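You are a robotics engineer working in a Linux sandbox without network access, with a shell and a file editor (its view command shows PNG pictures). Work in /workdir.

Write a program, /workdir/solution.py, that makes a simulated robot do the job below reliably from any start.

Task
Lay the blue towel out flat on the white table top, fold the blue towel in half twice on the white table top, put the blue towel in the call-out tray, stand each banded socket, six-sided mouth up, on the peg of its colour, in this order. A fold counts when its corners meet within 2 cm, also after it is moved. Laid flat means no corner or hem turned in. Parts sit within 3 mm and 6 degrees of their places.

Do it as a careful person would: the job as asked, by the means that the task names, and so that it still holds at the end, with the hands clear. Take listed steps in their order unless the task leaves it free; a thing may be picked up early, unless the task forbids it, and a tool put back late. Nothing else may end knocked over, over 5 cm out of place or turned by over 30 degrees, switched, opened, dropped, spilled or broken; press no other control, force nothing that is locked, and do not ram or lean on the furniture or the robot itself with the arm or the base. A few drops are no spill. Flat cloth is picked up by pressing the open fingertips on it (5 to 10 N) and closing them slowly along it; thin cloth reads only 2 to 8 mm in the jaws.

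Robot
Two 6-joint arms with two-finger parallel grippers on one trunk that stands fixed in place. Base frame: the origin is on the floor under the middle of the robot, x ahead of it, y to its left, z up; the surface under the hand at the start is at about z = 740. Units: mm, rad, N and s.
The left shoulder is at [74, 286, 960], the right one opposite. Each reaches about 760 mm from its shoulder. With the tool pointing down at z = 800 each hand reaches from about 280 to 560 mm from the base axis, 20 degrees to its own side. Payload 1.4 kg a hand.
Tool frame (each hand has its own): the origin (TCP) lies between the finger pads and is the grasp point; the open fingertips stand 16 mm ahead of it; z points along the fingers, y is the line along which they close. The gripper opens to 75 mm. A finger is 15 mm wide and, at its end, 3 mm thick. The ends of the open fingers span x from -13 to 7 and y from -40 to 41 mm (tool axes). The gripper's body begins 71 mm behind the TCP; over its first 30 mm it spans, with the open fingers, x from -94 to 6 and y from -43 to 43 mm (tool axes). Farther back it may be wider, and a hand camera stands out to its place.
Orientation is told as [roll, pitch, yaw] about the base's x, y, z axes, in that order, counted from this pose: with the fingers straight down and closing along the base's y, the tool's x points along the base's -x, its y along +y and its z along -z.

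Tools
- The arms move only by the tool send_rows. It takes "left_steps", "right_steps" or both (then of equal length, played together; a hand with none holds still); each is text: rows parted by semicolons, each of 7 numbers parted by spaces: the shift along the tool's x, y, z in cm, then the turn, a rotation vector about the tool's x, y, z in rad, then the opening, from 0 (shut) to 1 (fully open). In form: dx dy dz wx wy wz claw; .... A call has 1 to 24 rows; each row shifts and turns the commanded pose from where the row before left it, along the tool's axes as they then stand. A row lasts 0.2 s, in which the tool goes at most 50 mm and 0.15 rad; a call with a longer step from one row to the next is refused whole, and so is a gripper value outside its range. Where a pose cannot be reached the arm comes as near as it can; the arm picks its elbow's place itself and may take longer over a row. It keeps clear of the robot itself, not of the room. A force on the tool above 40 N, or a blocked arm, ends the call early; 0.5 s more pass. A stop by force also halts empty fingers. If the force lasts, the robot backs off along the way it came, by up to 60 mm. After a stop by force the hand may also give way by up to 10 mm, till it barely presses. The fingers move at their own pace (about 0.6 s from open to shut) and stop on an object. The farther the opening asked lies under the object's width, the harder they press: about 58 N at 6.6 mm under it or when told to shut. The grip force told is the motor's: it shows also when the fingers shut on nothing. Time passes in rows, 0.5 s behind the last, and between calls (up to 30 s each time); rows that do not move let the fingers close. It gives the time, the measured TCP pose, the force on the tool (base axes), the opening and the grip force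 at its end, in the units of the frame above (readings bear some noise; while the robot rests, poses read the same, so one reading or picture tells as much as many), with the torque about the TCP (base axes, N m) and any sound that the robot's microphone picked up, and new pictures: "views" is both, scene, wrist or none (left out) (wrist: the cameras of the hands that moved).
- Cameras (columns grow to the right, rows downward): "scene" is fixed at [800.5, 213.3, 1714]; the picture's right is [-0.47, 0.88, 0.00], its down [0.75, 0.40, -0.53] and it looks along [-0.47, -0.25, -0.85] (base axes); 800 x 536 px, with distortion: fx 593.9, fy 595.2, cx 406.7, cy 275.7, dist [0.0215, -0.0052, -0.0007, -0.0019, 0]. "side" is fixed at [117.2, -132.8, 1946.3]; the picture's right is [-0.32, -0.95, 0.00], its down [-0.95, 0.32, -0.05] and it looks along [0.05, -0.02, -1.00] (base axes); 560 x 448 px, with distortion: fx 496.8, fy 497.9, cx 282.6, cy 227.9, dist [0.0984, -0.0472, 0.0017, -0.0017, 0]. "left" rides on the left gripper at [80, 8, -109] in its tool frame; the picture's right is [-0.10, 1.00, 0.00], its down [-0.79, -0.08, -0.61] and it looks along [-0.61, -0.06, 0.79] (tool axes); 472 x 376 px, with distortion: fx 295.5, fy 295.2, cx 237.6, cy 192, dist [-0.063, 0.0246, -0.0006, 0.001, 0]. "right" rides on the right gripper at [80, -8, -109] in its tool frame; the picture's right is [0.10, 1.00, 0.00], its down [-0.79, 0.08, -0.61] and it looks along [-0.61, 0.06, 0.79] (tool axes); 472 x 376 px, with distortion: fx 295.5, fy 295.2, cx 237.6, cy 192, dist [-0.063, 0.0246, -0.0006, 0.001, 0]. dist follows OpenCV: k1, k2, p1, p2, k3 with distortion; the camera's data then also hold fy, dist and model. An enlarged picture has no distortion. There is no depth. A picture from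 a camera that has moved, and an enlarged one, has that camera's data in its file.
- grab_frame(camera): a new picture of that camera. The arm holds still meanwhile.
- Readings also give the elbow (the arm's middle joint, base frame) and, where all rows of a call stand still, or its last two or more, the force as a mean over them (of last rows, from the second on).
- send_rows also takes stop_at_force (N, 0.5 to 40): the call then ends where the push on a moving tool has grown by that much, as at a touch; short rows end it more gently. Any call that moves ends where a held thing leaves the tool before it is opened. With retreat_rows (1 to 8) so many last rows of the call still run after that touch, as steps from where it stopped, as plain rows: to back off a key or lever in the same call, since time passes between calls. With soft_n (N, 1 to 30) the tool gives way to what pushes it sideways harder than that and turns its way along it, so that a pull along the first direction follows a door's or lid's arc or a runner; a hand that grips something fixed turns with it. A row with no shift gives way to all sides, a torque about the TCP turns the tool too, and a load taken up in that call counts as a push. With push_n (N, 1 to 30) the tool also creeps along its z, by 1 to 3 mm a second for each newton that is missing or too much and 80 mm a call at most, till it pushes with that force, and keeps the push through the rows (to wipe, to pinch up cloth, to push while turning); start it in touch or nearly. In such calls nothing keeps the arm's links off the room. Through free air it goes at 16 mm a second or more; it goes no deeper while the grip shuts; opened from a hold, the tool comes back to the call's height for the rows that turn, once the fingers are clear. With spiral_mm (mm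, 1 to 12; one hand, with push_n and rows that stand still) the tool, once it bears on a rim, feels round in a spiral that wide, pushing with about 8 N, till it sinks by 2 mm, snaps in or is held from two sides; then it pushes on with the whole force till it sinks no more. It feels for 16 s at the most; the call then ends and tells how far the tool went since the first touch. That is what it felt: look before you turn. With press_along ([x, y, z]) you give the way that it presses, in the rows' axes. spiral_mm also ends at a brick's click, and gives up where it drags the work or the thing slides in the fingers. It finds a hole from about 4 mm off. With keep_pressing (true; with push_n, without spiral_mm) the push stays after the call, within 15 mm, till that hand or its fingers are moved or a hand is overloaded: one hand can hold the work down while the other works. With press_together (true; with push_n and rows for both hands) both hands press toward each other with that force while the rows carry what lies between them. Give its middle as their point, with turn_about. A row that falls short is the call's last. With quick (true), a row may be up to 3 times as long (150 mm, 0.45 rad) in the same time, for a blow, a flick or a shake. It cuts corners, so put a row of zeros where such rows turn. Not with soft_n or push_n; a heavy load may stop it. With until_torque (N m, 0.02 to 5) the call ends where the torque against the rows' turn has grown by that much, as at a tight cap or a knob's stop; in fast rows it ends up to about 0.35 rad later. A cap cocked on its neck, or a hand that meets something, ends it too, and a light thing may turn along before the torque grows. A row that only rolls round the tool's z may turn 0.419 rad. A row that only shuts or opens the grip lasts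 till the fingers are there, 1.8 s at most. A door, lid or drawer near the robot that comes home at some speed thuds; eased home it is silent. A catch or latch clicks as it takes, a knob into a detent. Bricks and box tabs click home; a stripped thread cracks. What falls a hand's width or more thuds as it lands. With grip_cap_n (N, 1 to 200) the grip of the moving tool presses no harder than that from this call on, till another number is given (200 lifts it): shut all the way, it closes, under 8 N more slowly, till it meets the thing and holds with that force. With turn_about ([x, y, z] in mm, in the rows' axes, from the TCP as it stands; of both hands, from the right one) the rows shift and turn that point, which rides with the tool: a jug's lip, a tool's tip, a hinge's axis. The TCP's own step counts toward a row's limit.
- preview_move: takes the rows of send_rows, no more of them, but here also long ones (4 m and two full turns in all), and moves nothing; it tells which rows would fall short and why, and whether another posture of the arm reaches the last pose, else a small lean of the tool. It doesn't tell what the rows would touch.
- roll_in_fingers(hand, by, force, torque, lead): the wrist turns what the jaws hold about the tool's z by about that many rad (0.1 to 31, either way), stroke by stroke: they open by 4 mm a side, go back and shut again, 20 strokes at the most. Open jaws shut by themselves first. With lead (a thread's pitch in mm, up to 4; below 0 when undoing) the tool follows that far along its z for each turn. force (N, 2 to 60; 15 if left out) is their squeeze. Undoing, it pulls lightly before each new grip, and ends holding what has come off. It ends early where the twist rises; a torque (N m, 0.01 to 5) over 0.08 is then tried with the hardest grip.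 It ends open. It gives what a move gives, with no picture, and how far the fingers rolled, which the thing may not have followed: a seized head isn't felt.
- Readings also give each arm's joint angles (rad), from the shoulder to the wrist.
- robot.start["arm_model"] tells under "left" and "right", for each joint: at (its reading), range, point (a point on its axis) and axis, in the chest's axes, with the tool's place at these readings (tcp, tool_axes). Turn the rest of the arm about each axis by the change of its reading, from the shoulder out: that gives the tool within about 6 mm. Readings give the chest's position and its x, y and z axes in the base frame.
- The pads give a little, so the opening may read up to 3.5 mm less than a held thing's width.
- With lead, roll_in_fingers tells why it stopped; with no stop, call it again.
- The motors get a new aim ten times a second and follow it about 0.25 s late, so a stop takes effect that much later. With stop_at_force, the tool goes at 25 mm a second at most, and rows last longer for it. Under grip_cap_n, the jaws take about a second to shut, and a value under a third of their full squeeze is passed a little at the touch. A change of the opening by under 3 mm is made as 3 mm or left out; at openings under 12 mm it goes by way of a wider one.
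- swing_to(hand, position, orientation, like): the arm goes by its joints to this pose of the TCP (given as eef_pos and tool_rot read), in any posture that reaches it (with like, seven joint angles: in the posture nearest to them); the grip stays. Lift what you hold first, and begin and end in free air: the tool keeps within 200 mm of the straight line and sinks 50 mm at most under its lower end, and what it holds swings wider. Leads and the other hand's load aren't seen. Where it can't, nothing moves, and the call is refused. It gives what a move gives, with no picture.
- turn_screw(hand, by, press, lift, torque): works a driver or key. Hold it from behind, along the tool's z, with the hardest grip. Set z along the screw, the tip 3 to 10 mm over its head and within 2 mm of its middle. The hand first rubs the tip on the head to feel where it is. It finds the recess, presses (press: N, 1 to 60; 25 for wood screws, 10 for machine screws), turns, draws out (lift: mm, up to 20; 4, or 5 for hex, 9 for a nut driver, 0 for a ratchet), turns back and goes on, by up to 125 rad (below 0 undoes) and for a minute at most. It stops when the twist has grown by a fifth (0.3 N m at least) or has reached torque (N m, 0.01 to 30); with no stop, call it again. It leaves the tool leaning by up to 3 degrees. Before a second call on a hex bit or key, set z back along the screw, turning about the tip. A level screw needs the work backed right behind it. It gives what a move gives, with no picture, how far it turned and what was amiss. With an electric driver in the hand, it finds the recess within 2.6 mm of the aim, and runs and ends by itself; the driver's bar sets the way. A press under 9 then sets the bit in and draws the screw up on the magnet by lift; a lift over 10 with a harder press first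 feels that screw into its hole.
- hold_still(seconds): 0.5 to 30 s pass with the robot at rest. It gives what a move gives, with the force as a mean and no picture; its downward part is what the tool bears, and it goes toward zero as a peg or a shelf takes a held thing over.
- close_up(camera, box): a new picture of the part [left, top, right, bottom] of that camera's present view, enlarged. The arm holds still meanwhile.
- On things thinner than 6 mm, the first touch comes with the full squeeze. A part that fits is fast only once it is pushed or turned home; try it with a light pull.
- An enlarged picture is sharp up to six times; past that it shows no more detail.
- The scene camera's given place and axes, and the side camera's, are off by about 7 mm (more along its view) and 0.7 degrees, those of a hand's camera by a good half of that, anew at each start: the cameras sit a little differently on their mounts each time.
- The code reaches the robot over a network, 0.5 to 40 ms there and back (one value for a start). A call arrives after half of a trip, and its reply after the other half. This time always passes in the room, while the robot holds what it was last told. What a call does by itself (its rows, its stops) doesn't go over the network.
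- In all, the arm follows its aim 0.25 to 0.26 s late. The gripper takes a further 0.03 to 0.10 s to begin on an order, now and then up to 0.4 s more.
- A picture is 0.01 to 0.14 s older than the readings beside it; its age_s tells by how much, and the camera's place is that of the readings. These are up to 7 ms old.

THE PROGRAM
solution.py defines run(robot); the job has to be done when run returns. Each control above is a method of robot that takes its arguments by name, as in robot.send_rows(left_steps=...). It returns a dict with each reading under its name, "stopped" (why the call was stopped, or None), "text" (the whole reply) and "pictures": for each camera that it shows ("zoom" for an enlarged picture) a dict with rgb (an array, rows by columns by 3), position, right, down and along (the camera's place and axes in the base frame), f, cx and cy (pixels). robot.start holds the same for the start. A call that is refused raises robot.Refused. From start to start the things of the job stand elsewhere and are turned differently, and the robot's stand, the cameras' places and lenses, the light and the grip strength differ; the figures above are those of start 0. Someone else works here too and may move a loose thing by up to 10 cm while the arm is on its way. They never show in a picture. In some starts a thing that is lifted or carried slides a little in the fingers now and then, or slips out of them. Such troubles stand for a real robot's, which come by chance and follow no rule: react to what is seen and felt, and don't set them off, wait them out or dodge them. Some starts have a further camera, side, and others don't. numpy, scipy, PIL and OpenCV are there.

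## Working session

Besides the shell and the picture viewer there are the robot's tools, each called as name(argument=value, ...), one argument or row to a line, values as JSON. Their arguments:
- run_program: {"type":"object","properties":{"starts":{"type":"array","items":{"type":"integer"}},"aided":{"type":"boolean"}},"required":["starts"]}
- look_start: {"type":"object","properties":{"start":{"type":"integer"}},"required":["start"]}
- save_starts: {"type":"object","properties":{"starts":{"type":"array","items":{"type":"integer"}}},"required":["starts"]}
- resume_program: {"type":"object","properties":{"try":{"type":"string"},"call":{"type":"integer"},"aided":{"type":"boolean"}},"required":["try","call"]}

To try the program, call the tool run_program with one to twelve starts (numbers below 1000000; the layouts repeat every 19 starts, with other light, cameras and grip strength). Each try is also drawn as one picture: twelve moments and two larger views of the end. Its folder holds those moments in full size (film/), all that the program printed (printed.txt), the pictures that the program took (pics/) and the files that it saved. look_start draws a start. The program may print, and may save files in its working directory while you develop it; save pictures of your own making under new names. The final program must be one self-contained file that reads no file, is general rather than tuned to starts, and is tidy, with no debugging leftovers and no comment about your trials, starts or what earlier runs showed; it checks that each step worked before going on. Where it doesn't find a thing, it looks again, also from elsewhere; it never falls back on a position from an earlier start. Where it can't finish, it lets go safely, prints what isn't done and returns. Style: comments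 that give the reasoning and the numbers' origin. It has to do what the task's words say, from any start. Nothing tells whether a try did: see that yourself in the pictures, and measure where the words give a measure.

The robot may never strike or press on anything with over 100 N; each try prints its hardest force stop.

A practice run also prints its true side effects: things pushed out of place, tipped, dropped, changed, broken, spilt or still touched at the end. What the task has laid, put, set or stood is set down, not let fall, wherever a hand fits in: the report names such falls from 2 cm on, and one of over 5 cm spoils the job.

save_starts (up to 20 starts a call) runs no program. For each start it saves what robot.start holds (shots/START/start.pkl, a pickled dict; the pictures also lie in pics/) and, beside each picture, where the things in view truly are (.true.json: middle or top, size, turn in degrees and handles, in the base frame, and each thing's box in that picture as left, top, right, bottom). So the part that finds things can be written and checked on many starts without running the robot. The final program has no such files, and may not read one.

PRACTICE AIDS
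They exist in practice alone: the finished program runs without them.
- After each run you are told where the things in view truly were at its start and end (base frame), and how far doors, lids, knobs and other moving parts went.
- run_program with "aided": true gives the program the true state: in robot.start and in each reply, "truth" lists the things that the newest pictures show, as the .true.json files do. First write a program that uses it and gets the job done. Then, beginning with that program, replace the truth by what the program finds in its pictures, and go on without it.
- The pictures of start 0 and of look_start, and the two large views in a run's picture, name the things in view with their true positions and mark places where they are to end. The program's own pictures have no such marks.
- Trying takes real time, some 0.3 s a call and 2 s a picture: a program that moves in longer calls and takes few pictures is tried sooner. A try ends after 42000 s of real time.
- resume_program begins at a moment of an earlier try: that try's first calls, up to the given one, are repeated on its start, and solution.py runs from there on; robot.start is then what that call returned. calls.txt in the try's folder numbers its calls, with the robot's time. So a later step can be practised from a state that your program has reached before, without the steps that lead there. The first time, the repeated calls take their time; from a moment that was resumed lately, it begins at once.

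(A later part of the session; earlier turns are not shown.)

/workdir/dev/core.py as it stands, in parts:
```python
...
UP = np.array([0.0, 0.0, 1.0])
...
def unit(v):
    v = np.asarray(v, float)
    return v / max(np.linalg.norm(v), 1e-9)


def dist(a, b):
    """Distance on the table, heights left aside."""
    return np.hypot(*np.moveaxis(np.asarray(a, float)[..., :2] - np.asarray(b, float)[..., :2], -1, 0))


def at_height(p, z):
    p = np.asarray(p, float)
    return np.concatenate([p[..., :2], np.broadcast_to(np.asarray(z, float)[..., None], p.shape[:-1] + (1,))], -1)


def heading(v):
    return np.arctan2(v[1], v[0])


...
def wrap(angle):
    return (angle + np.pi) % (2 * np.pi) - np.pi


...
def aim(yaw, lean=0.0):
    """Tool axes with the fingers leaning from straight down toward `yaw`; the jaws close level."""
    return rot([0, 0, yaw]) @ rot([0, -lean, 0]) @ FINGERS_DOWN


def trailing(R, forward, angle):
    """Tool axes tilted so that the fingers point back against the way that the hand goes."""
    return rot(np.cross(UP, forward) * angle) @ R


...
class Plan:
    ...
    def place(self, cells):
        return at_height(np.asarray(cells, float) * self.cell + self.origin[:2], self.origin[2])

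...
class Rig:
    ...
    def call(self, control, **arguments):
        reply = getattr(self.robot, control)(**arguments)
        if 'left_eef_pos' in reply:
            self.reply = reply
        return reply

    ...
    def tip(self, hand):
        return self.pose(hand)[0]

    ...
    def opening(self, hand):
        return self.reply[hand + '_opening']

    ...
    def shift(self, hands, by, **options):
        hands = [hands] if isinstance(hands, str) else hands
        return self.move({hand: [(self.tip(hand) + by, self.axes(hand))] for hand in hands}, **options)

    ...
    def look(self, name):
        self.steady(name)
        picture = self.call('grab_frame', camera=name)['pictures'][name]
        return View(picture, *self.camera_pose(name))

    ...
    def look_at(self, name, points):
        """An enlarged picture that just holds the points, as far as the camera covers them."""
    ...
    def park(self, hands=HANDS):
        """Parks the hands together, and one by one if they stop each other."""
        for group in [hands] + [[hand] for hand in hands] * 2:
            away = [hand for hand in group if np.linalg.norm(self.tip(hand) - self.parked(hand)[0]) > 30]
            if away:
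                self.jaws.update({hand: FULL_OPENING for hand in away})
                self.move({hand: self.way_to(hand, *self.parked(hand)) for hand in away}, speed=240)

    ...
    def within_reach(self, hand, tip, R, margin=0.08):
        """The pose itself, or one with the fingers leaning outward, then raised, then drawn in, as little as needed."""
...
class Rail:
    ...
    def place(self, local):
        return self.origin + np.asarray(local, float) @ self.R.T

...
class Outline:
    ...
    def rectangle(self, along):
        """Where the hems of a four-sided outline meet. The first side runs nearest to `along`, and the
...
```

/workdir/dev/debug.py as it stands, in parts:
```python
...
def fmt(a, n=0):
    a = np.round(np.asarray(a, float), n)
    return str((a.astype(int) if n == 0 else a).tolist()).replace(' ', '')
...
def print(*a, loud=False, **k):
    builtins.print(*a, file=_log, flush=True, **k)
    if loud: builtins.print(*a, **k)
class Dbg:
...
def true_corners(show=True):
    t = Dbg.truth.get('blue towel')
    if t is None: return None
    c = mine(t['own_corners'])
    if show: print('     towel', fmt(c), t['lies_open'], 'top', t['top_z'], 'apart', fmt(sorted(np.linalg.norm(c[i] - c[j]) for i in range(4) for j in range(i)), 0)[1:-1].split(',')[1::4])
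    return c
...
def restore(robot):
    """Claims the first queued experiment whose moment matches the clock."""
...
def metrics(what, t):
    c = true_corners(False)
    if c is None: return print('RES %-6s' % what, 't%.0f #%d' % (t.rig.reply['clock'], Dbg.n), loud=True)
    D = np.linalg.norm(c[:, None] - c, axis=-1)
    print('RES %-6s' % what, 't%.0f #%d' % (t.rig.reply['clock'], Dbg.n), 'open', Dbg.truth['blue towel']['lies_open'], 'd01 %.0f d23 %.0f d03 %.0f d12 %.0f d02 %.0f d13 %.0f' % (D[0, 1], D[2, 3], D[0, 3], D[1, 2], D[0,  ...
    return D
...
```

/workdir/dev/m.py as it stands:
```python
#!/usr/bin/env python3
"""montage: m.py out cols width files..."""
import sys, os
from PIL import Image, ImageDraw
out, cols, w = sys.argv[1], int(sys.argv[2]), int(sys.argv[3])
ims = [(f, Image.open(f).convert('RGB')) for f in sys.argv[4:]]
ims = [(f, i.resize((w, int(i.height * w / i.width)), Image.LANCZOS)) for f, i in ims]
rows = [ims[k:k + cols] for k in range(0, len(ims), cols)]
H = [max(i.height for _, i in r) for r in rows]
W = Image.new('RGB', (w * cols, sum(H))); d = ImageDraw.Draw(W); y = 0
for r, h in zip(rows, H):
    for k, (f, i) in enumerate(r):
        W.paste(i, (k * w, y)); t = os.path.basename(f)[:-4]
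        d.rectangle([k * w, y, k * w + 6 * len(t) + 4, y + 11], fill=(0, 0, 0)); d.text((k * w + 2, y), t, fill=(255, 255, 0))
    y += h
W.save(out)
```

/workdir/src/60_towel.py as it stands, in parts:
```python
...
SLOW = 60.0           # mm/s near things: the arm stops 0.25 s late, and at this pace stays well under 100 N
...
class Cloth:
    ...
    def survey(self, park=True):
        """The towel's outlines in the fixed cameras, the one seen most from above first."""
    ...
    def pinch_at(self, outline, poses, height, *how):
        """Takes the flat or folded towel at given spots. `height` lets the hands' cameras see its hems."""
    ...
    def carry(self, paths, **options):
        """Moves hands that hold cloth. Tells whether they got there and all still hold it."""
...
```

```bash
cd /workdir; for s in 0 10 5 7 12 1; do echo "== $s"; grep -E "SNAP|RES|STEP|into tray" runs/065_start$s/log.txt | awk '/RES +state1/{f=1} f' | head -14 | cut -c1-170; done
```

```text
== 0
RES state1 t399 #209 open 0.51 d01 4 d23 9 d03 434 d12 438 d02 442 d13 430
SNAP pinched 219     towel [[379,-145,742],[379,-148,741],[406,-542,741],[408,-533,743]] 0.45 top 795.0 apart ['9', '398']
SNAP lifted 221     towel [[435,-338,825],[415,-343,813],[418,-353,815],[411,-364,824]] 0.07 top 1038.0 apart ['16', '35']
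SNAP over 223     towel [[390,-98,796],[374,-118,789],[368,-138,780],[361,-151,790]] 0.07 top 1005.0 apart ['23', '61']
STEP 1 True
RES state2 t436 #230 open 0.26 d01 10 d23 22 d03 26 d12 4 d02 12 d13 20
into tray right 1.5707963267948966 0.0 [[477,205,944],[477,95,896],[478,20,789],[478,-20,760]] [1.1,0.7,0.5,0.5]
SNAP pinched 248     towel [[417,-378,741],[394,-362,742],[392,-360,741],[393,-383,741]] 0.24 top 792.0 apart ['21', '31']
SNAP lifted 250     towel [[419,-539,867],[382,-516,813],[380,-523,805],[366,-543,793]] 0.07 top 1012.0 apart ['27', '91']
SNAP over 253     towel [[558,202,831],[525,246,777],[532,225,762],[512,197,745]] 0.1 top 966.0 apart ['38', '98']
STEP 2 True
RES state3 t481 #260 open 0.28 d01 96 d23 15 d03 104 d12 9 d02 102 d13 12
== 10
RES state1 t427 #246 open 0.52 d01 1 d23 9 d03 433 d12 438 d02 438 d13 433
SNAP pinched 256     towel [[393,-630,742],[392,-630,741],[381,-237,741],[383,-241,748]] 0.45 top 787.0 apart ['8', '393']
SNAP lifted 258     towel [[408,-451,819],[370,-429,812],[407,-417,814],[408,-405,828]] 0.07 top 1036.0 apart ['34', '48']
SNAP over 260     towel [[398,-710,789],[362,-679,782],[398,-672,780],[400,-661,789]] 0.07 top 1002.0 apart ['37', '49']
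STEP 1 True
RES state2 t464 #267 open 0.26 d01 42 d23 50 d03 56 d12 41 d02 6 d13 58
into tray right -1.5707963267948966 0.0 [[770,-1,944],[691,-77,896],[637,-130,789],[608,-157,760]] [1.3,0.7,0.5,0.7]
SNAP pinched 285     towel [[401,-453,742],[359,-456,744],[400,-450,741],[384,-403,741]] 0.23 top 803.0 apart ['42', '60']
SNAP lifted 287     towel [[393,-287,808],[376,-284,805],[401,-252,810],[373,-226,828]] 0.06 top 1022.0 apart ['36', '67']
SNAP over 290     towel [[755,59,771],[754,31,762],[735,44,754],[719,19,770]] 0.09 top 953.0 apart ['29', '54']
STEP 2 True
RES state3 t511 #298 open 0.25 d01 17 d23 52 d03 53 d12 21 d02 7 d13 51
RES end t657 cpu 105 wall 1318
== 5
RES state1 t327 #181 open 0.51 d01 9 d23 4 d03 435 d12 430 d02 438 d13 427
SNAP pinched 191     towel [[376,-651,741],[379,-640,743],[382,-266,742],[384,-268,741]] 0.44 top 801.0 apart ['12', '385']
SNAP lifted 193     towel [[391,-486,813],[384,-483,830],[425,-466,827],[408,-454,815]] 0.07 top 1039.0 apart ['24', '44']
SNAP over 195     towel [[428,-223,777],[421,-221,795],[460,-218,790],[448,-203,780]] 0.08 top 1004.0 apart ['22', '39']
STEP 1 True
RES state2 t364 #202 open 0.28 d01 20 d23 11 d03 19 d12 41 d02 26 d13 37
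RES end t657 cpu 64 wall 1399
== 7
RES state1 t343 #175 open 0.52 d01 9 d23 5 d03 438 d12 436 d02 443 d13 431
SNAP pinched 186     towel [[335,-597,741],[340,-590,743],[386,-209,742],[385,-212,741]] 0.46 top 793.0 apart ['9', '391']
SNAP lifted 188     towel [[363,-412,813],[353,-418,817],[381,-406,816],[358,-401,812]] 0.07 top 1032.0 apart ['12', '30']
SNAP over 190     towel [[374,-651,777],[365,-662,784],[398,-638,778],[368,-639,775]] 0.08 top 996.0 apart ['16', '41']
STEP 1 True
RES state2 t378 #197 open 0.27 d01 6 d23 29 d03 26 d12 19 d02 15 d13 21
into tray right -1.5707963267948966 0.0 [[766,16,944],[688,-62,896],[635,-115,789],[607,-143,760]] [1.3,0.7,0.5,0.5]
SNAP pinched 215     towel [[389,-429,743],[384,-426,745],[391,-413,741],[363,-419,741]] 0.24 top 795.0 apart ['15', '29']
SNAP lifted 217     towel [[409,-251,816],[401,-253,824],[395,-240,793],[369,-243,786]] 0.06 top 1018.0 apart ['27', '51']
SNAP over 220     towel [[719,65,762],[729,63,776],[720,27,745],[745,30,745]] 0.09 top 957.0 apart ['25', '48']
STEP 2 True
RES state3 t425 #228 open 0.28 d01 9 d23 25 d03 43 d12 20 d02 18 d13 43
RES end t667 cpu 70 wall 1480
== 12
RES state1 t641 #350 open 0.5 d01 4 d23 10 d03 437 d12 427 d02 430 d13 435
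SNAP pinched 360     towel [[395,-25,741],[396,-28,742],[379,-404,744],[374,-410,741]] 0.46 top 781.0 apart ['8', '386']
SNAP lifted 362     towel [[414,-217,820],[391,-218,820],[422,-222,838],[414,-218,825]] 0.09 top 1034.0 apart ['16', '36']
SNAP over 364     towel [[359,-505,787],[335,-506,789],[368,-508,804],[358,-506,791]] 0.09 top 1002.0 apart ['17', '36']
STEP 1 True
RES state2 t678 #371 open 0.25 d01 24 d23 10 d03 1 d12 24 d02 10 d13 25
into tray left 1.5707963267948966 0.0 [[473,503,944],[474,393,896],[475,318,789],[475,278,760]] [0.3,0.3,0.5,0.5]
STEP 2 False
RES state2 t711 #389 open 0.25 d01 24 d23 10 d03 1 d12 24 d02 10 d13 25
into tray left 1.5707963267948966 0.0 [[473,503,944],[474,393,896],[475,318,789],[475,278,760]] [0.3,0.3,0.5,0.5]
STEP 2 False
RES state2 t743 #407 open 0.25 d01 24 d23 10 d03 1 d12 24 d02 10 d13 25
into tray left 1.5707963267948966 0.0 [[473,503,944],[474,393,896],[475,318,789],[475,278,760]] [0.3,0.3,0.5,0.5]
STEP 2 False
== 1
RES state1 t417 #222 open 0.51 d01 5 d23 11 d03 434 d12 438 d02 443 d13 429
SNAP pinched 232     towel [[394,-168,743],[384,-160,741],[375,-546,741],[386,-529,741]] 0.43 top 808.0 apart ['20', '386']
SNAP lifted 234     towel [[419,-358,829],[361,-370,802],[352,-388,805],[383,-394,836]] 0.08 top 1037.0 apart ['44', '77']
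SNAP over 236     towel [[366,-121,800],[296,-153,774],[292,-161,776],[325,-167,805]] 0.08 top 1008.0 apart ['44', '87']
STEP 1 True
RES state2 t454 #243 open 0.3 d01 68 d23 66 d03 48 d12 14 d02 79 d13 64
RES end t649 cpu 69 wall 1242
```

```bash
cd /workdir; ls shots/0/pics shots/3/pics | head -30; python3 dev/m.py tmp/a.png 3 520 shots/0/pics/000_side.png shots/3/pics/000_side.png shots/11/pics/000_side.png shots/0/pics/000_scene.png shots/3/pics/000_scene.png shots/11/pics/000_scene.png; python3 - <<'E'
import json
t=json.load(open('/workdir/shots/0/pics/000_scene.true.json'))
for x in (t if isinstance(t,list) else t.get('things',t)):
    if 'towel' in str(x) or 'tray' in str(x): print(x)
E
```

```text
shots/0/pics:
000_left.json
000_left.png
000_left.true.json
000_right.json
000_right.png
000_right.true.json
000_scene.json
000_scene.png
000_scene.true.json
000_side.json
000_side.png
000_side.true.json

shots/3/pics:
000_left.json
000_left.png
000_left.true.json
000_right.json
000_right.png
000_right.true.json
000_scene.json
000_scene.png
000_scene.true.json
000_side.json
000_side.png
000_side.true.json
{'name': 'blue towel', 'centre': [450.0, -269.0, 765.0], 'corners': [[350.0, -311.0, 748.0], [417.0, -411.0, 742.0], [523.0, -203.0, 760.0], [493.0, -145.0, 741.0]], 'top_z': 815.0, 'own_corners': [[493.0, -145.0, 741.0], [457.0, -258.0, 741.0], [417.0, -411.0, 742.0], [390.0, -253.0, 741.0]], 'lies_open': 0.21, 'box': [212, 237, 307, 353]}
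{'name': 'call-out tray', 'top': [479.0, 80.0, 744.0], 'size': [316.0, 190.0], 'yaw': -90.0}
{'name': 'call-out tray', 'centre': [445.0, 80.0, 754.0], 'size': [330.0, 270.0, 28.0], 'yaw': -90.0, 'tilt': 0, 'foot_top_z': [740.0, 768.0], 'box': [310, 285, 550, 502]}
```

View /workdir/tmp/a.png

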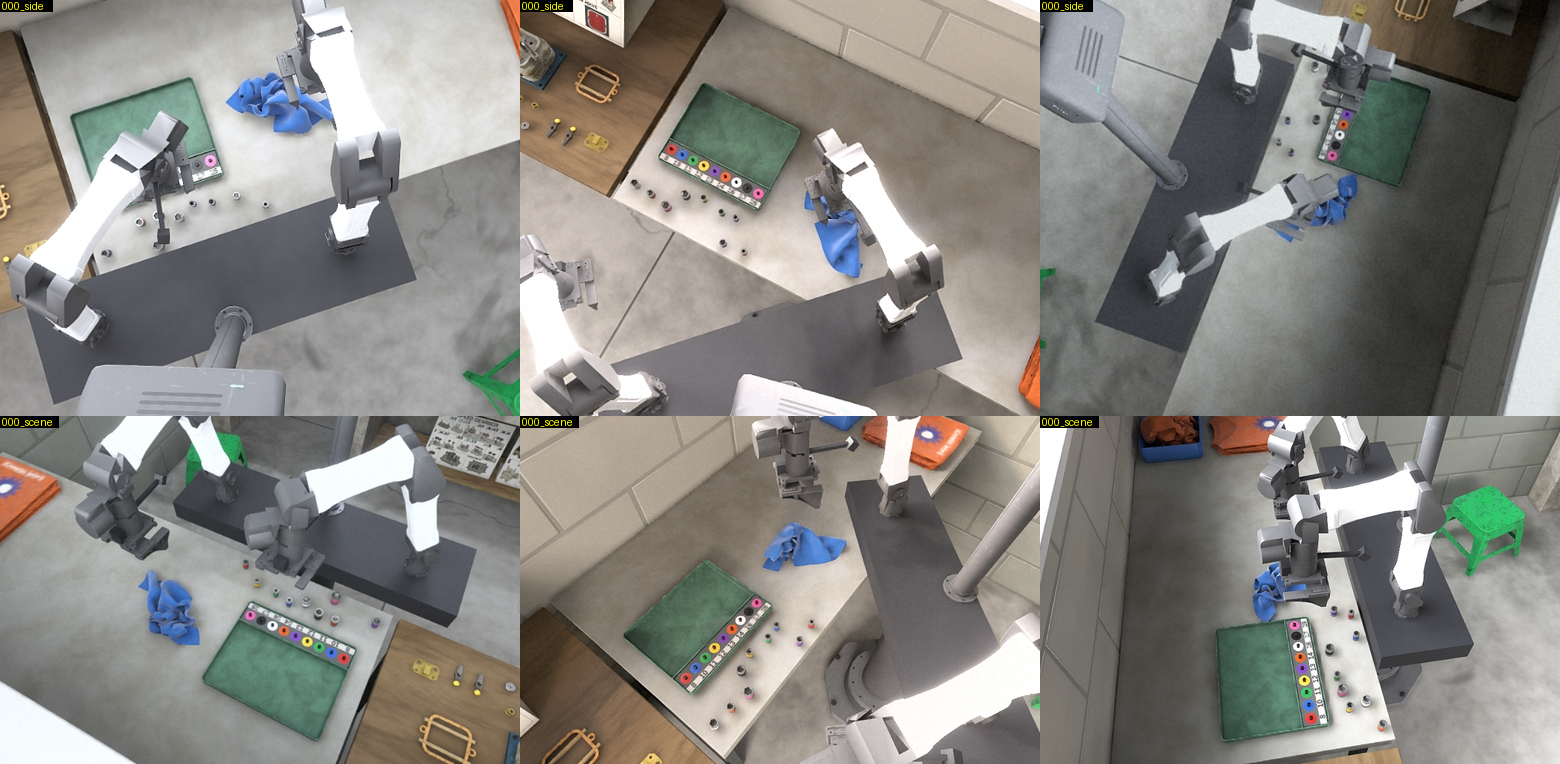

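```bash
cd /workdir; ls -d runs/02[3-7]*; cat dev/p18.py; cat dev/snaps.sh; cat dev/q.py; for r in runs/02[345]*; do echo $r; grep -E "EXP|RES" $r/log.txt | cut -c1-160; done
```

```text
runs/023_start11
runs/024_start11
runs/025_start11
runs/026_start11
runs/027_start11
def squeeze(t, hand, opening, force, drift=np.zeros(3), n=9):
    rig = t.rig; press = t.pressing([hand], force)
    rig.set_jaws(hand, [opening] * 8, **press); print('touch', fmt(rig.tip(hand), 1), fmt(rig.reply[hand + '_force']), fmt(rig.reply[hand + '_wrist_torque'], 2))
    for _ in range(5):
        now = rig.opening(hand); k = max(1, int(round(now / (opening / n))))
        rig.jaws[hand] = 0
        rows = [np.r_[rig.axes(hand).T @ drift * now / k / 20, 0, 0, 0, now * (1 - (i + 1) / k) / 75] for i in range(k)] + [np.zeros(7)] * 2
        if not rig.send({hand: rows}, **press)['stopped']: break
def down(t, hand, spot, R, opening):
    rig = t.rig; rig.jaws[hand] = opening
    for height, speed in ((45, 150), (16, SLOW), (9, SLOW)): rig.go(hand, at_height(spot, TABLE_Z + height), R, speed=speed)
def run(robot):
    rig, shop, q = restore(robot); t = Towel(shop); lane = shop.lane; hand = 'right'
    o = t.survey()[0]; c0 = true_corners(False)
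    box = o.rectangle(lane.side); along = unit(box[1] + box[2] - box[0] - box[3]); out = np.cross(UP, along)
    opening, force = q.get('o', 72), q.get('f', 10)
    R = aim(heading(out), 0)
    if q['mode'] == 'centre':
        spot, drift = box.mean(0) + q.get('off', 0) * along + q.get('across', 0) * out, 0 * along
    else:
        spot, drift = (box[1] + box[2]) / 2 - (q.get('deep', 50) - opening / 2) * along + q.get('across', 0) * out, -along
    view = t.hover(hand, spot, R, 180 if q['mode'] == 'centre' else 110)
    spot = o.as_seen(spot, view, lambda p: rig.clear_of_fingers(hand, view, p))
    tilt = np.radians(q.get('tilt', 0)); R = rot(np.cross(UP, along) * tilt) @ R
    print('right finger lower by %.1f' % (-(R[:, 1] * np.sign(R[:, 1] @ along))[2] * opening))
    down(t, hand, spot, R, opening); squeeze(t, hand, opening, force, drift)
    snap(t, 'pinched'); rig.look(hand); d = (true_corners(False) - c0) @ along
    print('TRIAL', 'open %.1f' % rig.opening(hand), 'top layer', fmt([d[0], d[3]]), 'low layer', fmt([d[1], d[2]]))
    tip = rig.tip(hand); R = aim(heading(out), 0)
    if q['mode'] == 'centre':
        t.carry({hand: [(tip + 235 * UP, R)]}, speed=100); snap(t, 'lifted')
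    else:
        mid = at_height(box.mean(0) + q.get('across', 0) * out, TABLE_Z); r = (tip - mid) @ along
        t.carry({hand: [(mid + s * r * along + u * UP, R) for s, u in ((0.85, 50), (0.3, 110), (0, 120))]}, speed=100); snap(t, 'top')
        t.carry({hand: [(mid + s * r * along + u * UP, R) for s, u in ((-0.5, 95), (-0.9, 45), (-1, 15))]}, speed=100); snap(t, 'over')
        t.let_go([hand], -along); t.survey()
#!/bin/bash
# snaps.sh cols width run... : montage of SNAP pictures and the last scene picture
c=$1; w=$2; shift 2; f=""
for r in "$@"; do d=/workdir/runs/$r; l=$(grep SNAP $d/log.txt | awk -v d=$d '{printf "%s/v%03d_scene.png ", d, $3}'); last=$(ls $d/v*_scene.png | sort -V | tail -1); f="$f $l"; [[ "$l" == *"$last"* ]] || f="$f $last"; done
python3 /workdir/dev/m.py /workdir/tmp/a.png $c $w $f
"""q.py RUN CALL "k=v,..." ... : queue experiments"""
import sys, pickle, time
for i, a in enumerate(sys.argv[3:] or ['']):
    pickle.dump(dict(run=sys.argv[1], call=int(sys.argv[2]), **eval('dict(%s)' % a)), open('/workdir/tmp/queue/%.3f_%d.pkl' % (time.time(), i), 'wb'))
runs/023_start11
EXP {'run': '021_start11', 'call': 149, 'mode': 'centre', 'o': 72, 'f': 10}
runs/024_start11
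EXP {'run': '021_start11', 'call': 149, 'mode': 'edge', 'o': 66, 'deep': 52, 'tilt': 5.5, 'f': 8}
runs/025_start11
EXP {'run': '021_start11', 'call': 149, 'mode': 'centre', 'o': 56, 'f': 20}
```

```bash
cd /workdir; grep -E "SNAP|TRIAL|towel|touch" runs/024_start11/log.txt | cut -c1-150; dev/snaps.sh 2 760 024_start11
```

```text
     towel [[361,5,743],[356,5,741],[364,-433,741],[372,-426,741]] 0.52 top 758.0 apart ['11', '438']
touch [282.7,-416.1,736.6] [-2,3,9] [-0.14,-0.01,0.01]
SNAP pinched 159     towel [[362,-1,743],[357,-1,741],[326,-409,741],[341,-408,751]] 0.46 top 781.0 apart ['18', '409']
TRIAL open 3.1 top layer [6,-19] low layer [6,-25]
SNAP top 162     towel [[361,-1,743],[357,-1,741],[336,-224,861],[356,-219,880]] 0.3 top 887.0 apart ['28', '259']
SNAP over 164     towel [[356,9,743],[352,9,741],[330,-57,757],[350,-47,779]] 0.27 top 782.0 apart ['31', '72']
     towel [[356,9,743],[352,9,741],[332,-13,774],[349,-31,773]] 0.27 top 776.0 apart ['25', '51']
```

View /workdir/tmp/a.png

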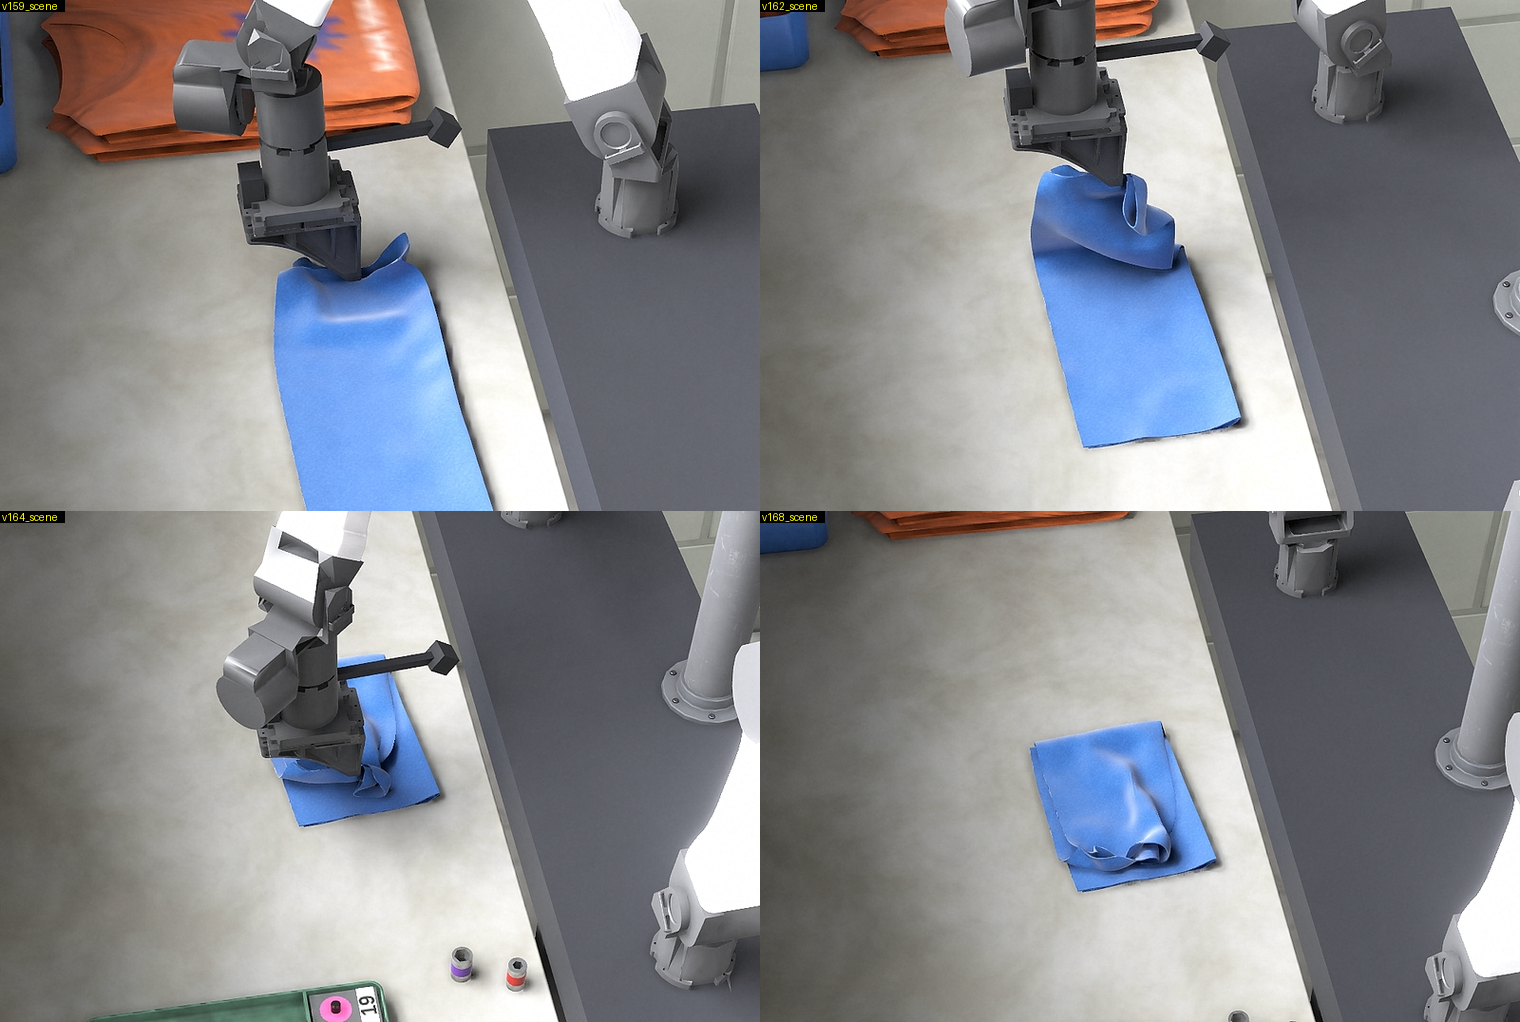

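```bash
cd /workdir
cat src/50_outline.py | head -150; cat build.sh; sed -n '170,178p' runs/065_start7/calls.txt | cut -c1-80; grep -n "RES state1" -A3 runs/065_start7/log.txt | cut -c1-200
```

```text
# ----------------------------------------------------------------------------------------------
# The towel's outline on the table
# ----------------------------------------------------------------------------------------------

TOWEL_LONG, TOWEL_SHORT = 432.0, 294.0  # measured on the flat towel
TOWEL_DIAGONAL = np.hypot(TOWEL_LONG, TOWEL_SHORT)
TOWEL_AREA = TOWEL_LONG * TOWEL_SHORT
CLOTH_Z = TABLE_Z + 2.0


def balanced(view, blur):
    """The picture's logarithm, without the colour cast that its grey parts show."""
    light = np.log(cv2.GaussianBlur(view.rgb.astype(np.float32), (0, 0), blur) + 6)
    cast = light - light[..., 2:]
    grey = (np.abs(cast) < [0.35, 0.2, 1]).all(-1) & (light[..., 1] > np.log(50))
    return light - np.median(cast[grey], 0) if grey.any() else light


def blueness(view):
    """About 0.5 on the towel, 0.25 in its sheen and 0 on the table."""
    r, g, b = np.moveaxis(balanced(view, 0.7), -1, 0)
    return np.minimum(0.55 * (b - r), 1.2 * (b - g))


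class Corner:
    """A point that juts out of the outline. `trust` tells how much it looks like a true corner."""

    def __init__(self, point, sides, trust):
        self.point, self.sides, self.trust = point, sides, trust


class Outline:
    """The blue patch nearest to a place, as one view shows it on the table."""

    def __init__(self, view, near, half, tray, least_area=8000.0):
        self.view = view
        self.plan = Plan(at_height(near, CLOTH_Z), half, 1.0)
        points = self.plan.points()
        values = view.sample(points, blueness(view))
        blue = cv2.morphologyEx(np.uint8((np.nan_to_num(values) > 0.17) & ~tray(points)), cv2.MORPH_OPEN, np.ones((3, 3), np.uint8))
        patches = [c[:, 0] for c in cv2.findContours(blue, cv2.RETR_EXTERNAL, cv2.CHAIN_APPROX_NONE)[0]
                   if cv2.contourArea(c) > least_area]
        self.found = bool(patches)
        if not self.found:
            return
        patch = min(patches, key=lambda c: dist(self.plan.place(c), near).min())
        self.mask = cv2.fillPoly(np.zeros_like(blue), [patch], 1)
        self.depths = cv2.distanceTransform(np.pad(self.mask, 1), cv2.DIST_L2, 5)[1:-1, 1:-1]
        self.area = float(self.mask.sum())
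        rim = self.plan.place(patch)
        length = np.r_[0, np.cumsum(dist(rim, np.roll(rim, -1, 0)))]
        closed = np.vstack([rim, rim[:1]])
        self.rim = np.stack([np.interp(np.arange(0, length[-1], 1.05), length, c) for c in closed.T], 1)  # about 1 mm apart
        self.middle = self.plan.place(np.argwhere(self.mask).mean(0)[::-1])

    def depth(self, points):
        """How far inside the outline the points lie."""
        cells = self.plan.cells(points)
        return ndimage.map_coordinates(self.depths, [cells[..., 1], cells[..., 0]], order=1)

    def extreme(self, direction):
        return self.rim[(self.rim @ direction).argmax()]

    def corners(self):
        """A true corner is a sharp right angle between straight hems; the end of a fold seldom is."""
        rim = ndimage.gaussian_filter1d(self.rim, 1.0, axis=0, mode='wrap')
        before, after = np.roll(rim, 22, 0) - rim, np.roll(rim, -22, 0) - rim
        angle = np.arccos(np.clip((before * after).sum(1) / np.linalg.norm(before, axis=1) / np.linalg.norm(after, axis=1), -1, 1))
        tips = np.flatnonzero((angle == ndimage.minimum_filter1d(angle, 35, mode='wrap')) & (angle < 2.5)
                              & (self.depth(rim + (before + after) / 3) > 0.5))
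        corners = []
        for tip in tips:
            lines = [rim[(tip + way * np.arange(5, 36)) % len(rim)] for way in (-1, 1)]
            sides = [unit(line[-8:].mean(0) - line[:8].mean(0)) for line in lines]
            bow = sum(np.cross(line - line.mean(0), side)[:, 2].std() for line, side in zip(lines, sides))
            along = np.linalg.lstsq(np.stack([sides[0], -sides[1]], 1), lines[1].mean(0) - lines[0].mean(0), rcond=None)[0]
            apex = lines[0].mean(0) + along[0] * sides[0]
            blunt = dist(apex, self.rim).min()
            skew = np.degrees(np.arcsin(np.clip(sides[0] @ sides[1], -1, 1)))
            trust = 1 / (1 + (skew / 14) ** 2 + (bow / 1.5) ** 2 + (blunt / 4) ** 2)
            corners.append(Corner(apex if blunt < 4 else rim[tip], sides, trust))
        return corners

    def hem_evidence(self, corner, held):
        """The share of the way from a corner to a held one along which a hem can be followed.

        A hem shows as the outline, or as a thin dark line where it lies on cloth; under cloth it does not show.
        """
        way = unit(at_height(held - corner, 0))
        along, across = np.arange(0, dist(held, corner) - 110), np.arange(-60.0, 61)  # the grip crumples the rest
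        points = corner + along[:, None, None] * way + across[:, None] * np.cross(UP, way)
        light = np.log(10 + np.nan_to_num(self.view.sample(points))[..., 2])
        line = ndimage.gaussian_filter(light, (2.5, 1.5), order=(0, 2))
        depth = self.depth(points)
        grain = np.median(np.abs(line[depth > 5])) + 1e-6 if (depth > 5).any() else 1.0
        shown = np.where(depth > 5, np.clip(line / grain / 3 - 0.7, 0, 1), depth > 0)
        best = np.where(np.abs(across) < 8, 0.0, -np.inf)
        for row in shown[:len(shown) // 4 * 4].reshape(-1, 4, len(across)).mean(1):  # the path may veer by 2 mm in 4
            best = row + ndimage.grey_dilation(best, structure=-0.12 * np.abs(np.arange(-2, 3)))
        return best.max() / (len(along) // 4)

    def rectangle(self, along):
        """Where the hems of a four-sided outline meet. The first side runs nearest to `along`, and the
        third corner lies to the left of it."""
        box = at_height(cv2.boxPoints(cv2.minAreaRect(self.rim[:, :2].astype(np.float32))), CLOTH_Z)
        if np.cross(box[1] - box[0], box[2] - box[1])[2] < 0:
            box = box[::-1]
        box = np.roll(box, -np.argmax([unit(b - a) @ along for a, b in zip(box, np.roll(box, -1, 0))]), 0)
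        corners = []
        for k, corner in enumerate(box):
            ways = unit(box[k - 1] - corner), unit(box[(k + 1) % 4] - corner)
            u, v = ((self.rim - corner) @ way for way in ways)
            hems = u[(v > 20) & (v < 75) & (u < v)], v[(u > 20) & (u < 75) & (v < u)]
            corners.append(corner + sum(way * (np.median(hem) if len(hem) else 0) for way, hem in zip(ways, hems)))
        return np.array(corners)

    def pinch_spot(self, near, R, opening, inset, free):
        """The spot nearest to a point where both fingertips stand `inset` inside the cloth, or None."""
        spots = Plan(at_height(near, CLOTH_Z), 100, 2.0).points().reshape(-1, 3)
        half = R[:, 1] * (opening + 3) / 2  # a fingertip is 3 mm thick and 15 wide
        wide = np.cross(R[:, 1], UP) * 7.5
        spots = spots[np.minimum.reduce([self.depth(spots + k * half + j * wide) for k in (-1, 0, 1) for j in (-1, 1)]) >= inset]
        behind = -R[:, 2] * 35 / -R[2, 2]  # where the fingers pass the height of a socket
        spots = spots[np.all([free(spots + k * half + j * behind) for k in (-1, 1) for j in (0, 1)], 0)]
        return spots[dist(spots, near).argmin()] if len(spots) else None

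    def as_seen(self, spot, view, clear):
        """Where a hand's camera shows a spot of this outline, or None if the towel has been moved."""
        rim = ndimage.gaussian_filter1d(self.rim, 3.0, axis=0, mode='wrap')
        normals = np.cross(np.roll(rim, -4, 0) - np.roll(rim, 4, 0), UP)[::4]
        rim, normals = rim[::4], normals / np.linalg.norm(normals, axis=1, keepdims=True)
        normals *= np.sign(np.mean(self.depth(rim - 4 * normals) - self.depth(rim + 4 * normals)))
        across = np.arange(-20, 20.1, 0.5)
        lines = rim[:, None] + normals[:, None] * across[:, None]
        shown = clear(lines).all(1) & (dist(rim, view.p) < 2 * (view.p[2] - CLOTH_Z))  # flatter sights are too unsure
        if shown.sum() < 20:
            return None
        rim, normals = rim[shown], normals[shown]
        profiles = np.nan_to_num(view.sample(lines[shown], blueness(view)))
        offset, fall = peak_of(-ndimage.gaussian_filter1d(profiles, 2.0, order=1, axis=1), across)
        found, nadir = rim + normals * offset[:, None], at_height(view.p, CLOTH_Z)
        spread = np.array([8.0, 8.0, 0.02, 0.025])  # shift, turn, and scale from an error in the camera's height

        def misfit(x):
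            placed = spot + (rim - spot) @ rot([0, 0, x[2]]).T + [x[0], x[1], 0]
            return np.r_[((nadir + (placed - nadir) * (1 + x[3]) - found) * normals).sum(1) * (fall > 0.01) / 2, x / spread]

        fit = least_squares(misfit, np.zeros(4), loss='soft_l1', x_scale=spread)
#!/bin/bash
# build.sh            -> final program;  build.sh dev/x.py -> with debug hooks and that run()
cd /workdir
if [ -z "$1" ]; then cat src/[0-9]*.py > solution.py; else cat src/[0-9]*.py dev/debug.py "$@" > solution.py; fi
python3 -c "import ast;ast.parse(open('solution.py').read())"
cat src/[0-9]*.py > dev/core.py
170 335.2 s send_rows
171 336.4 s send_rows
172 341.7 s send_rows
173 343.4 s send_rows
174 343.5 s close_up
175 343.5 s close_up
176 347.2 s send_rows
177 348.3 s hold_still
178 348.3 s grab_frame
139:RES state1 t343 #175 open 0.52 d01 9 d23 5 d03 438 d12 436 d02 443 d13 431
140-folded? over [2,0,4,2] blunt [2,0,6,3] area 1.017
141-  #176 t347 r15 r [321,-391,922] F[-2,1,0] o75.1 g0 
142-as_seen [0.305,-8.408,0.01,0.004] 124 0.99
```

```bash
cd /workdir; cat > dev/p33.py <<'E'
def zsnap(t, what, c, r=110, cams=None):
    rig = t.rig
    for name in cams or rig.fixed: rig.look_at(name, [at_height(c, 760) + (x, y, 0) for x in (-r, r) for y in (-r, r)]); print('SNAP', what, Dbg.n, name)
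def rel(O, e, o):
    c = true_corners(False) - O; return fmt(np.stack([c @ e, c @ o, c[:, 2]], 1))
@guarded
def run(robot):
    rig, shop, q = restore(robot); t = Cloth(shop); lane = shop.lane; hand = 'right'
    rig.call('hold_still', seconds=0.5); t.middle = lane.place(120, 216)
    ol = t.survey()[0]; box = ol.rectangle(lane.side)
    P0, P1 = (box[3], box[2]) if q.get('dir', 1) > 0 else (box[2], box[3])
    e = unit(P1 - P0); o = np.cross(UP, e); o *= np.sign(o @ lane.out); half = dist(P0, P1) / 2
    ang = np.radians(q.get('ang', 45)); deep = q.get('deep', 50); opening = deep + q.get('more', 14)
    d0 = -e * np.cos(ang) + o * np.sin(ang); d1 = e * np.cos(ang) + o * np.sin(ang)
    side = q.get('side', 0)   # shift along the ridge, away from the corner, for ang 0
    x0 = P0 - deep * d0 - side * o; x1 = P1 - deep * d1 - side * o
    spot = x0 + opening / 2 * d0
    yaw = min((heading(d0) + k * np.pi / 2 for k in (-1, 1)), key=lambda y: abs(wrap(y + wrap(heading(-d1) - heading(d0)) / 2)))
    turn = wrap(heading(-d1) - heading(d0))
    print('yaw %.2f turn %.2f' % (yaw, turn), fmt(x0), fmt(x1), loud=True)
    R = trailing(aim(yaw), d0, q.get('tilt', 0.05))
    ok = t.pinch_at(ol, {hand: (spot, R)}, 110, opening, q.get('f', 8.0), -d0, 4.0)
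    O = at_height(P1, 740); print('pinched', ok, 'o%.1f' % rig.opening(hand), rel(O, e, o), loud=True)
    rig.look(hand); print('SNAP hand', Dbg.n, hand)
    M = at_height((x0 + x1) / 2, 740); r = dist(x0, x1) / 2
    def pose(s, side, up, part, trail=0): return rig.within_reach(hand, M + s * r * e + side * o + up * UP, trailing(aim(yaw + part * turn), d1, trail))
    way = q.get('way', [(-0.8, 0, 90, 0.1), (-0.4, -10, 160, 0.3), (0.15, -35, 165, 0.55), (0.62, -55, 115, 0.8), (0.88, -35, 55, 1), (1, 0, 16, 1)])
    for part in (way[:2], way[2:4], way[4:]):
        t.carry({hand: [pose(*w) for w in part]}, speed=q.get('v', 100)); zsnap(t, 'way', M + 100 * e - 40 * o, 190, ['scene']); print('way', fmt(rig.tip(hand) - O), rel(O, e, o), loud=True)
    rig.jaws[hand] = 70; rig.shift(hand, 0 * UP, rest=4); zsnap(t, 'open', P1 - 50 * e - 50 * o, 110, ['scene']); print('open', rel(O, e, o), loud=True)
    rig.shift(hand, 80 * d1 + (740 + q.get('wz', 14) - rig.tip(hand)[2]) * UP, speed=SLOW); print('wiped', fmt(rig.tip(hand) - O), rel(O, e, o), loud=True)
    rig.shift(hand, 70 * UP); rig.look(hand); print('SNAP hand', Dbg.n, hand)
    rig.park(); zsnap(t, 'end', P1 - 108 * e - 73 * o, 130, ['scene']); print('end', rel(O, e, o), loud=True); metrics('fold2', t)
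E
cat > dev/sn.sh <<'E'
#!/bin/bash
# sn.sh cols width run... : montage of "SNAP what n cam" pictures
c=$1; w=$2; shift 2; f=""
for r in "$@"; do d=$(ls -d /workdir/runs/$r*); f="$f $(grep '^SNAP' $d/log.txt | grep -E "${PAT:-.}" | awk -v d=$d '{cam=($4=="towel"||$4=="")?"scene":$4; printf "%s/v%03d_%s.png ", d, $3, cam}')"; done
python3 /workdir/dev/m.py /workdir/tmp/a.png $c $w $f
E
chmod +x dev/sn.sh; ./build.sh dev/p33.py; rm -f tmp/queue/*; python3 dev/q.py 065_start7 175 "dir=1"
```

```text
(no output)
```

resume_program(
  try="065_start7",
  call=175,
  aided=true,
)

```text
start 7: the program ran to its end; ended at 378 s after 28 calls; force stops 0; side effects: none; picture: runs/066_start7/film.png
truly, at the start (base frame, mm): blue towel middle [397.0, -260.0, 768.0], its own corners [[517.0, -193.0, 741.0], [432.0, -250.0, 741.0], [251.0, -316.0, 741.0], [350.0, -186.0, 741.0]], 20% lying open; white table top top [304.0, -474.0, 740.0], turned 45.0 degrees; call-out tray top [678.0, -70.0, 744.0], turned -135.0 degrees; red banded socket middle [430.0, 8.0, 755.0], turned -157.0 degrees; blue banded socket middle [424.0, -40.0, 755.0], turned -175.0 degrees; green banded socket middle [297.0, -60.0, 755.0], turned 97.0 degrees; yellow banded socket middle [515.0, 65.0, 755.0], turned 95.0 degrees; purple banded socket middle [566.0, 163.0, 755.0], turned -68.0 degrees; orange banded socket middle [576.0, 218.0, 755.0], turned 37.0 degrees; white banded socket middle [487.0, 116.0, 755.0], turned -174.0 degrees; black banded socket middle [262.0, -85.0, 755.0], turned -33.0 degrees; pink banded socket middle [656.0, 210.0, 755.0], turned -67.0 degrees
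truly, at the end (base frame, mm): blue towel middle [274.0, -488.0, 747.0], its own corners [[329.0, -606.0, 741.0], [335.0, -600.0, 743.0], [303.0, -610.0, 755.0], [290.0, -567.0, 755.0]], 26% lying open; white table top top [304.0, -474.0, 740.0], turned 45.0 degrees; call-out tray top [678.0, -70.0, 744.0], turned -135.0 degrees; red banded socket middle [430.0, 8.0, 755.0], turned -157.0 degrees; blue banded socket middle [424.0, -40.0, 755.0], turned -175.0 degrees; green banded socket middle [297.0, -60.0, 755.0], turned 97.0 degrees; yellow banded socket middle [515.0, 65.0, 755.0], turned 95.0 degrees; purple banded socket middle [566.0, 163.0, 755.0], turned -68.0 degrees; orange banded socket middle [576.0, 218.0, 755.0], turned 37.0 degrees; white banded socket middle [487.0, 116.0, 755.0], turned -174.0 degrees; black banded socket middle [262.0, -85.0, 755.0], turned -33.0 degrees; pink banded socket middle [656.0, 210.0, 755.0], turned -67.0 degrees; folded orange t-shirt middle [-190.0, -785.0, 769.0], turned -134.0 degrees; folded orange t-shirt middle [-174.0, -793.0, 749.0], turned -136.0 degrees
EXP {'run': '065_start7', 'call': 175, 'dir': 1}
yaw -0.89 turn 1.57 [341,-212,742] [303,-575,742]
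pinched True o2.6 [[-9,-4,1],[-15,2,3],[-399,-32,49],[-402,-34,28]]
way [-15,295,161] [[-9,-4,1],[-15,2,3],[-291,-43,186],[-294,-47,165]]
way [-77,113,115] [[-8,-3,1],[-14,2,3],[-110,-85,138],[-109,-91,118]]
way [-34,41,15] [[-6,-1,1],[-12,4,3],[-45,-36,38],[-42,-40,17]]
open [[-8,-2,1],[-14,3,3],[-14,-32,35],[-55,-55,17]]
wiped [19,-24,13] [[-8,-2,1],[-14,3,3],[-1,-28,15],[-42,-45,15]]
end [[-8,-2,1],[-14,3,3],[-1,-28,15],[-42,-45,15]]
RES fold2  t378 #203 open 0.26 d01 9 d23 45 d03 57 d12 36 d02 30 d13 57
```

```bash
cd /workdir; dev/sn.sh 4 480 066
```

```text
(no output)
```

View /workdir/tmp/a.png

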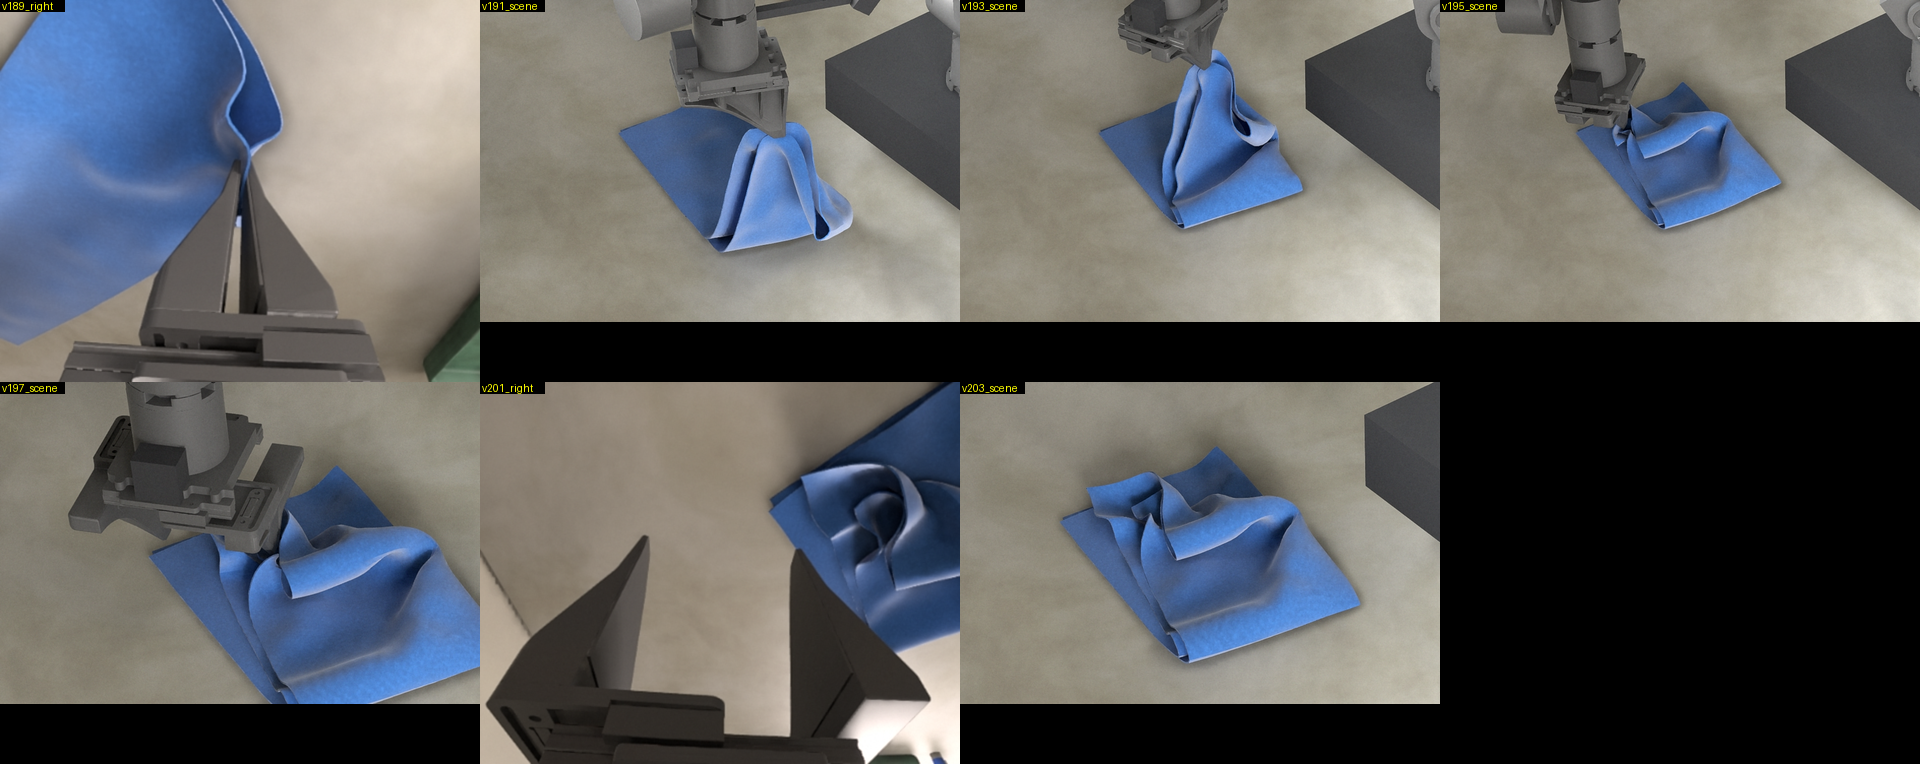

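```bash
cd /workdir; for s in 0 10 5 7 12 1 11 16; do grep -E "^SNAP lifted" runs/065_start$s/log.txt | head -1 | cut -c1-110; done; f=""; for s in 0 10 5 7 12 1; do for w in pinched lifted; do n=$(awk '/RES +state1/{f=1} f' runs/065_start$s/log.txt | grep "^SNAP $w" | head -1 | awk '{print $3}'); f="$f runs/065_start$s/v$(printf %03d $n)_scene.png"; done; done; python3 dev/m.py tmp/a.png 4 480 $f
```

```text
SNAP lifted 201     towel [[382,-116,773],[358,-122,772],[398,-559,777],[408,-549,779]] 0.12 top 923.0 apart [
SNAP lifted 238     towel [[364,-646,776],[347,-648,774],[345,-214,758],[376,-223,764]] 0.14 top 920.0 apart [
SNAP lifted 173     towel [[348,-689,778],[353,-682,778],[350,-251,753],[348,-255,748]] 0.15 top 923.0 apart [
SNAP lifted 167     towel [[287,-604,772],[306,-600,773],[353,-167,766],[332,-170,766]] 0.13 top 920.0 apart [
SNAP lifted 342     towel [[380,17,773],[385,12,774],[361,-416,779],[353,-418,778]] 0.11 top 925.0 apart ['8',
SNAP lifted 214     towel [[351,-138,774],[334,-141,774],[359,-577,777],[360,-568,777]] 0.11 top 923.0 apart [
SNAP lifted 219     towel [[362,29,774],[376,25,773],[385,-409,781],[362,-402,786]] 0.12 top 927.0 apart ['25'
SNAP lifted 174     towel [[381,-130,774],[373,-132,773],[379,-569,775],[383,-557,782]] 0.09 top 923.0 apart [
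```

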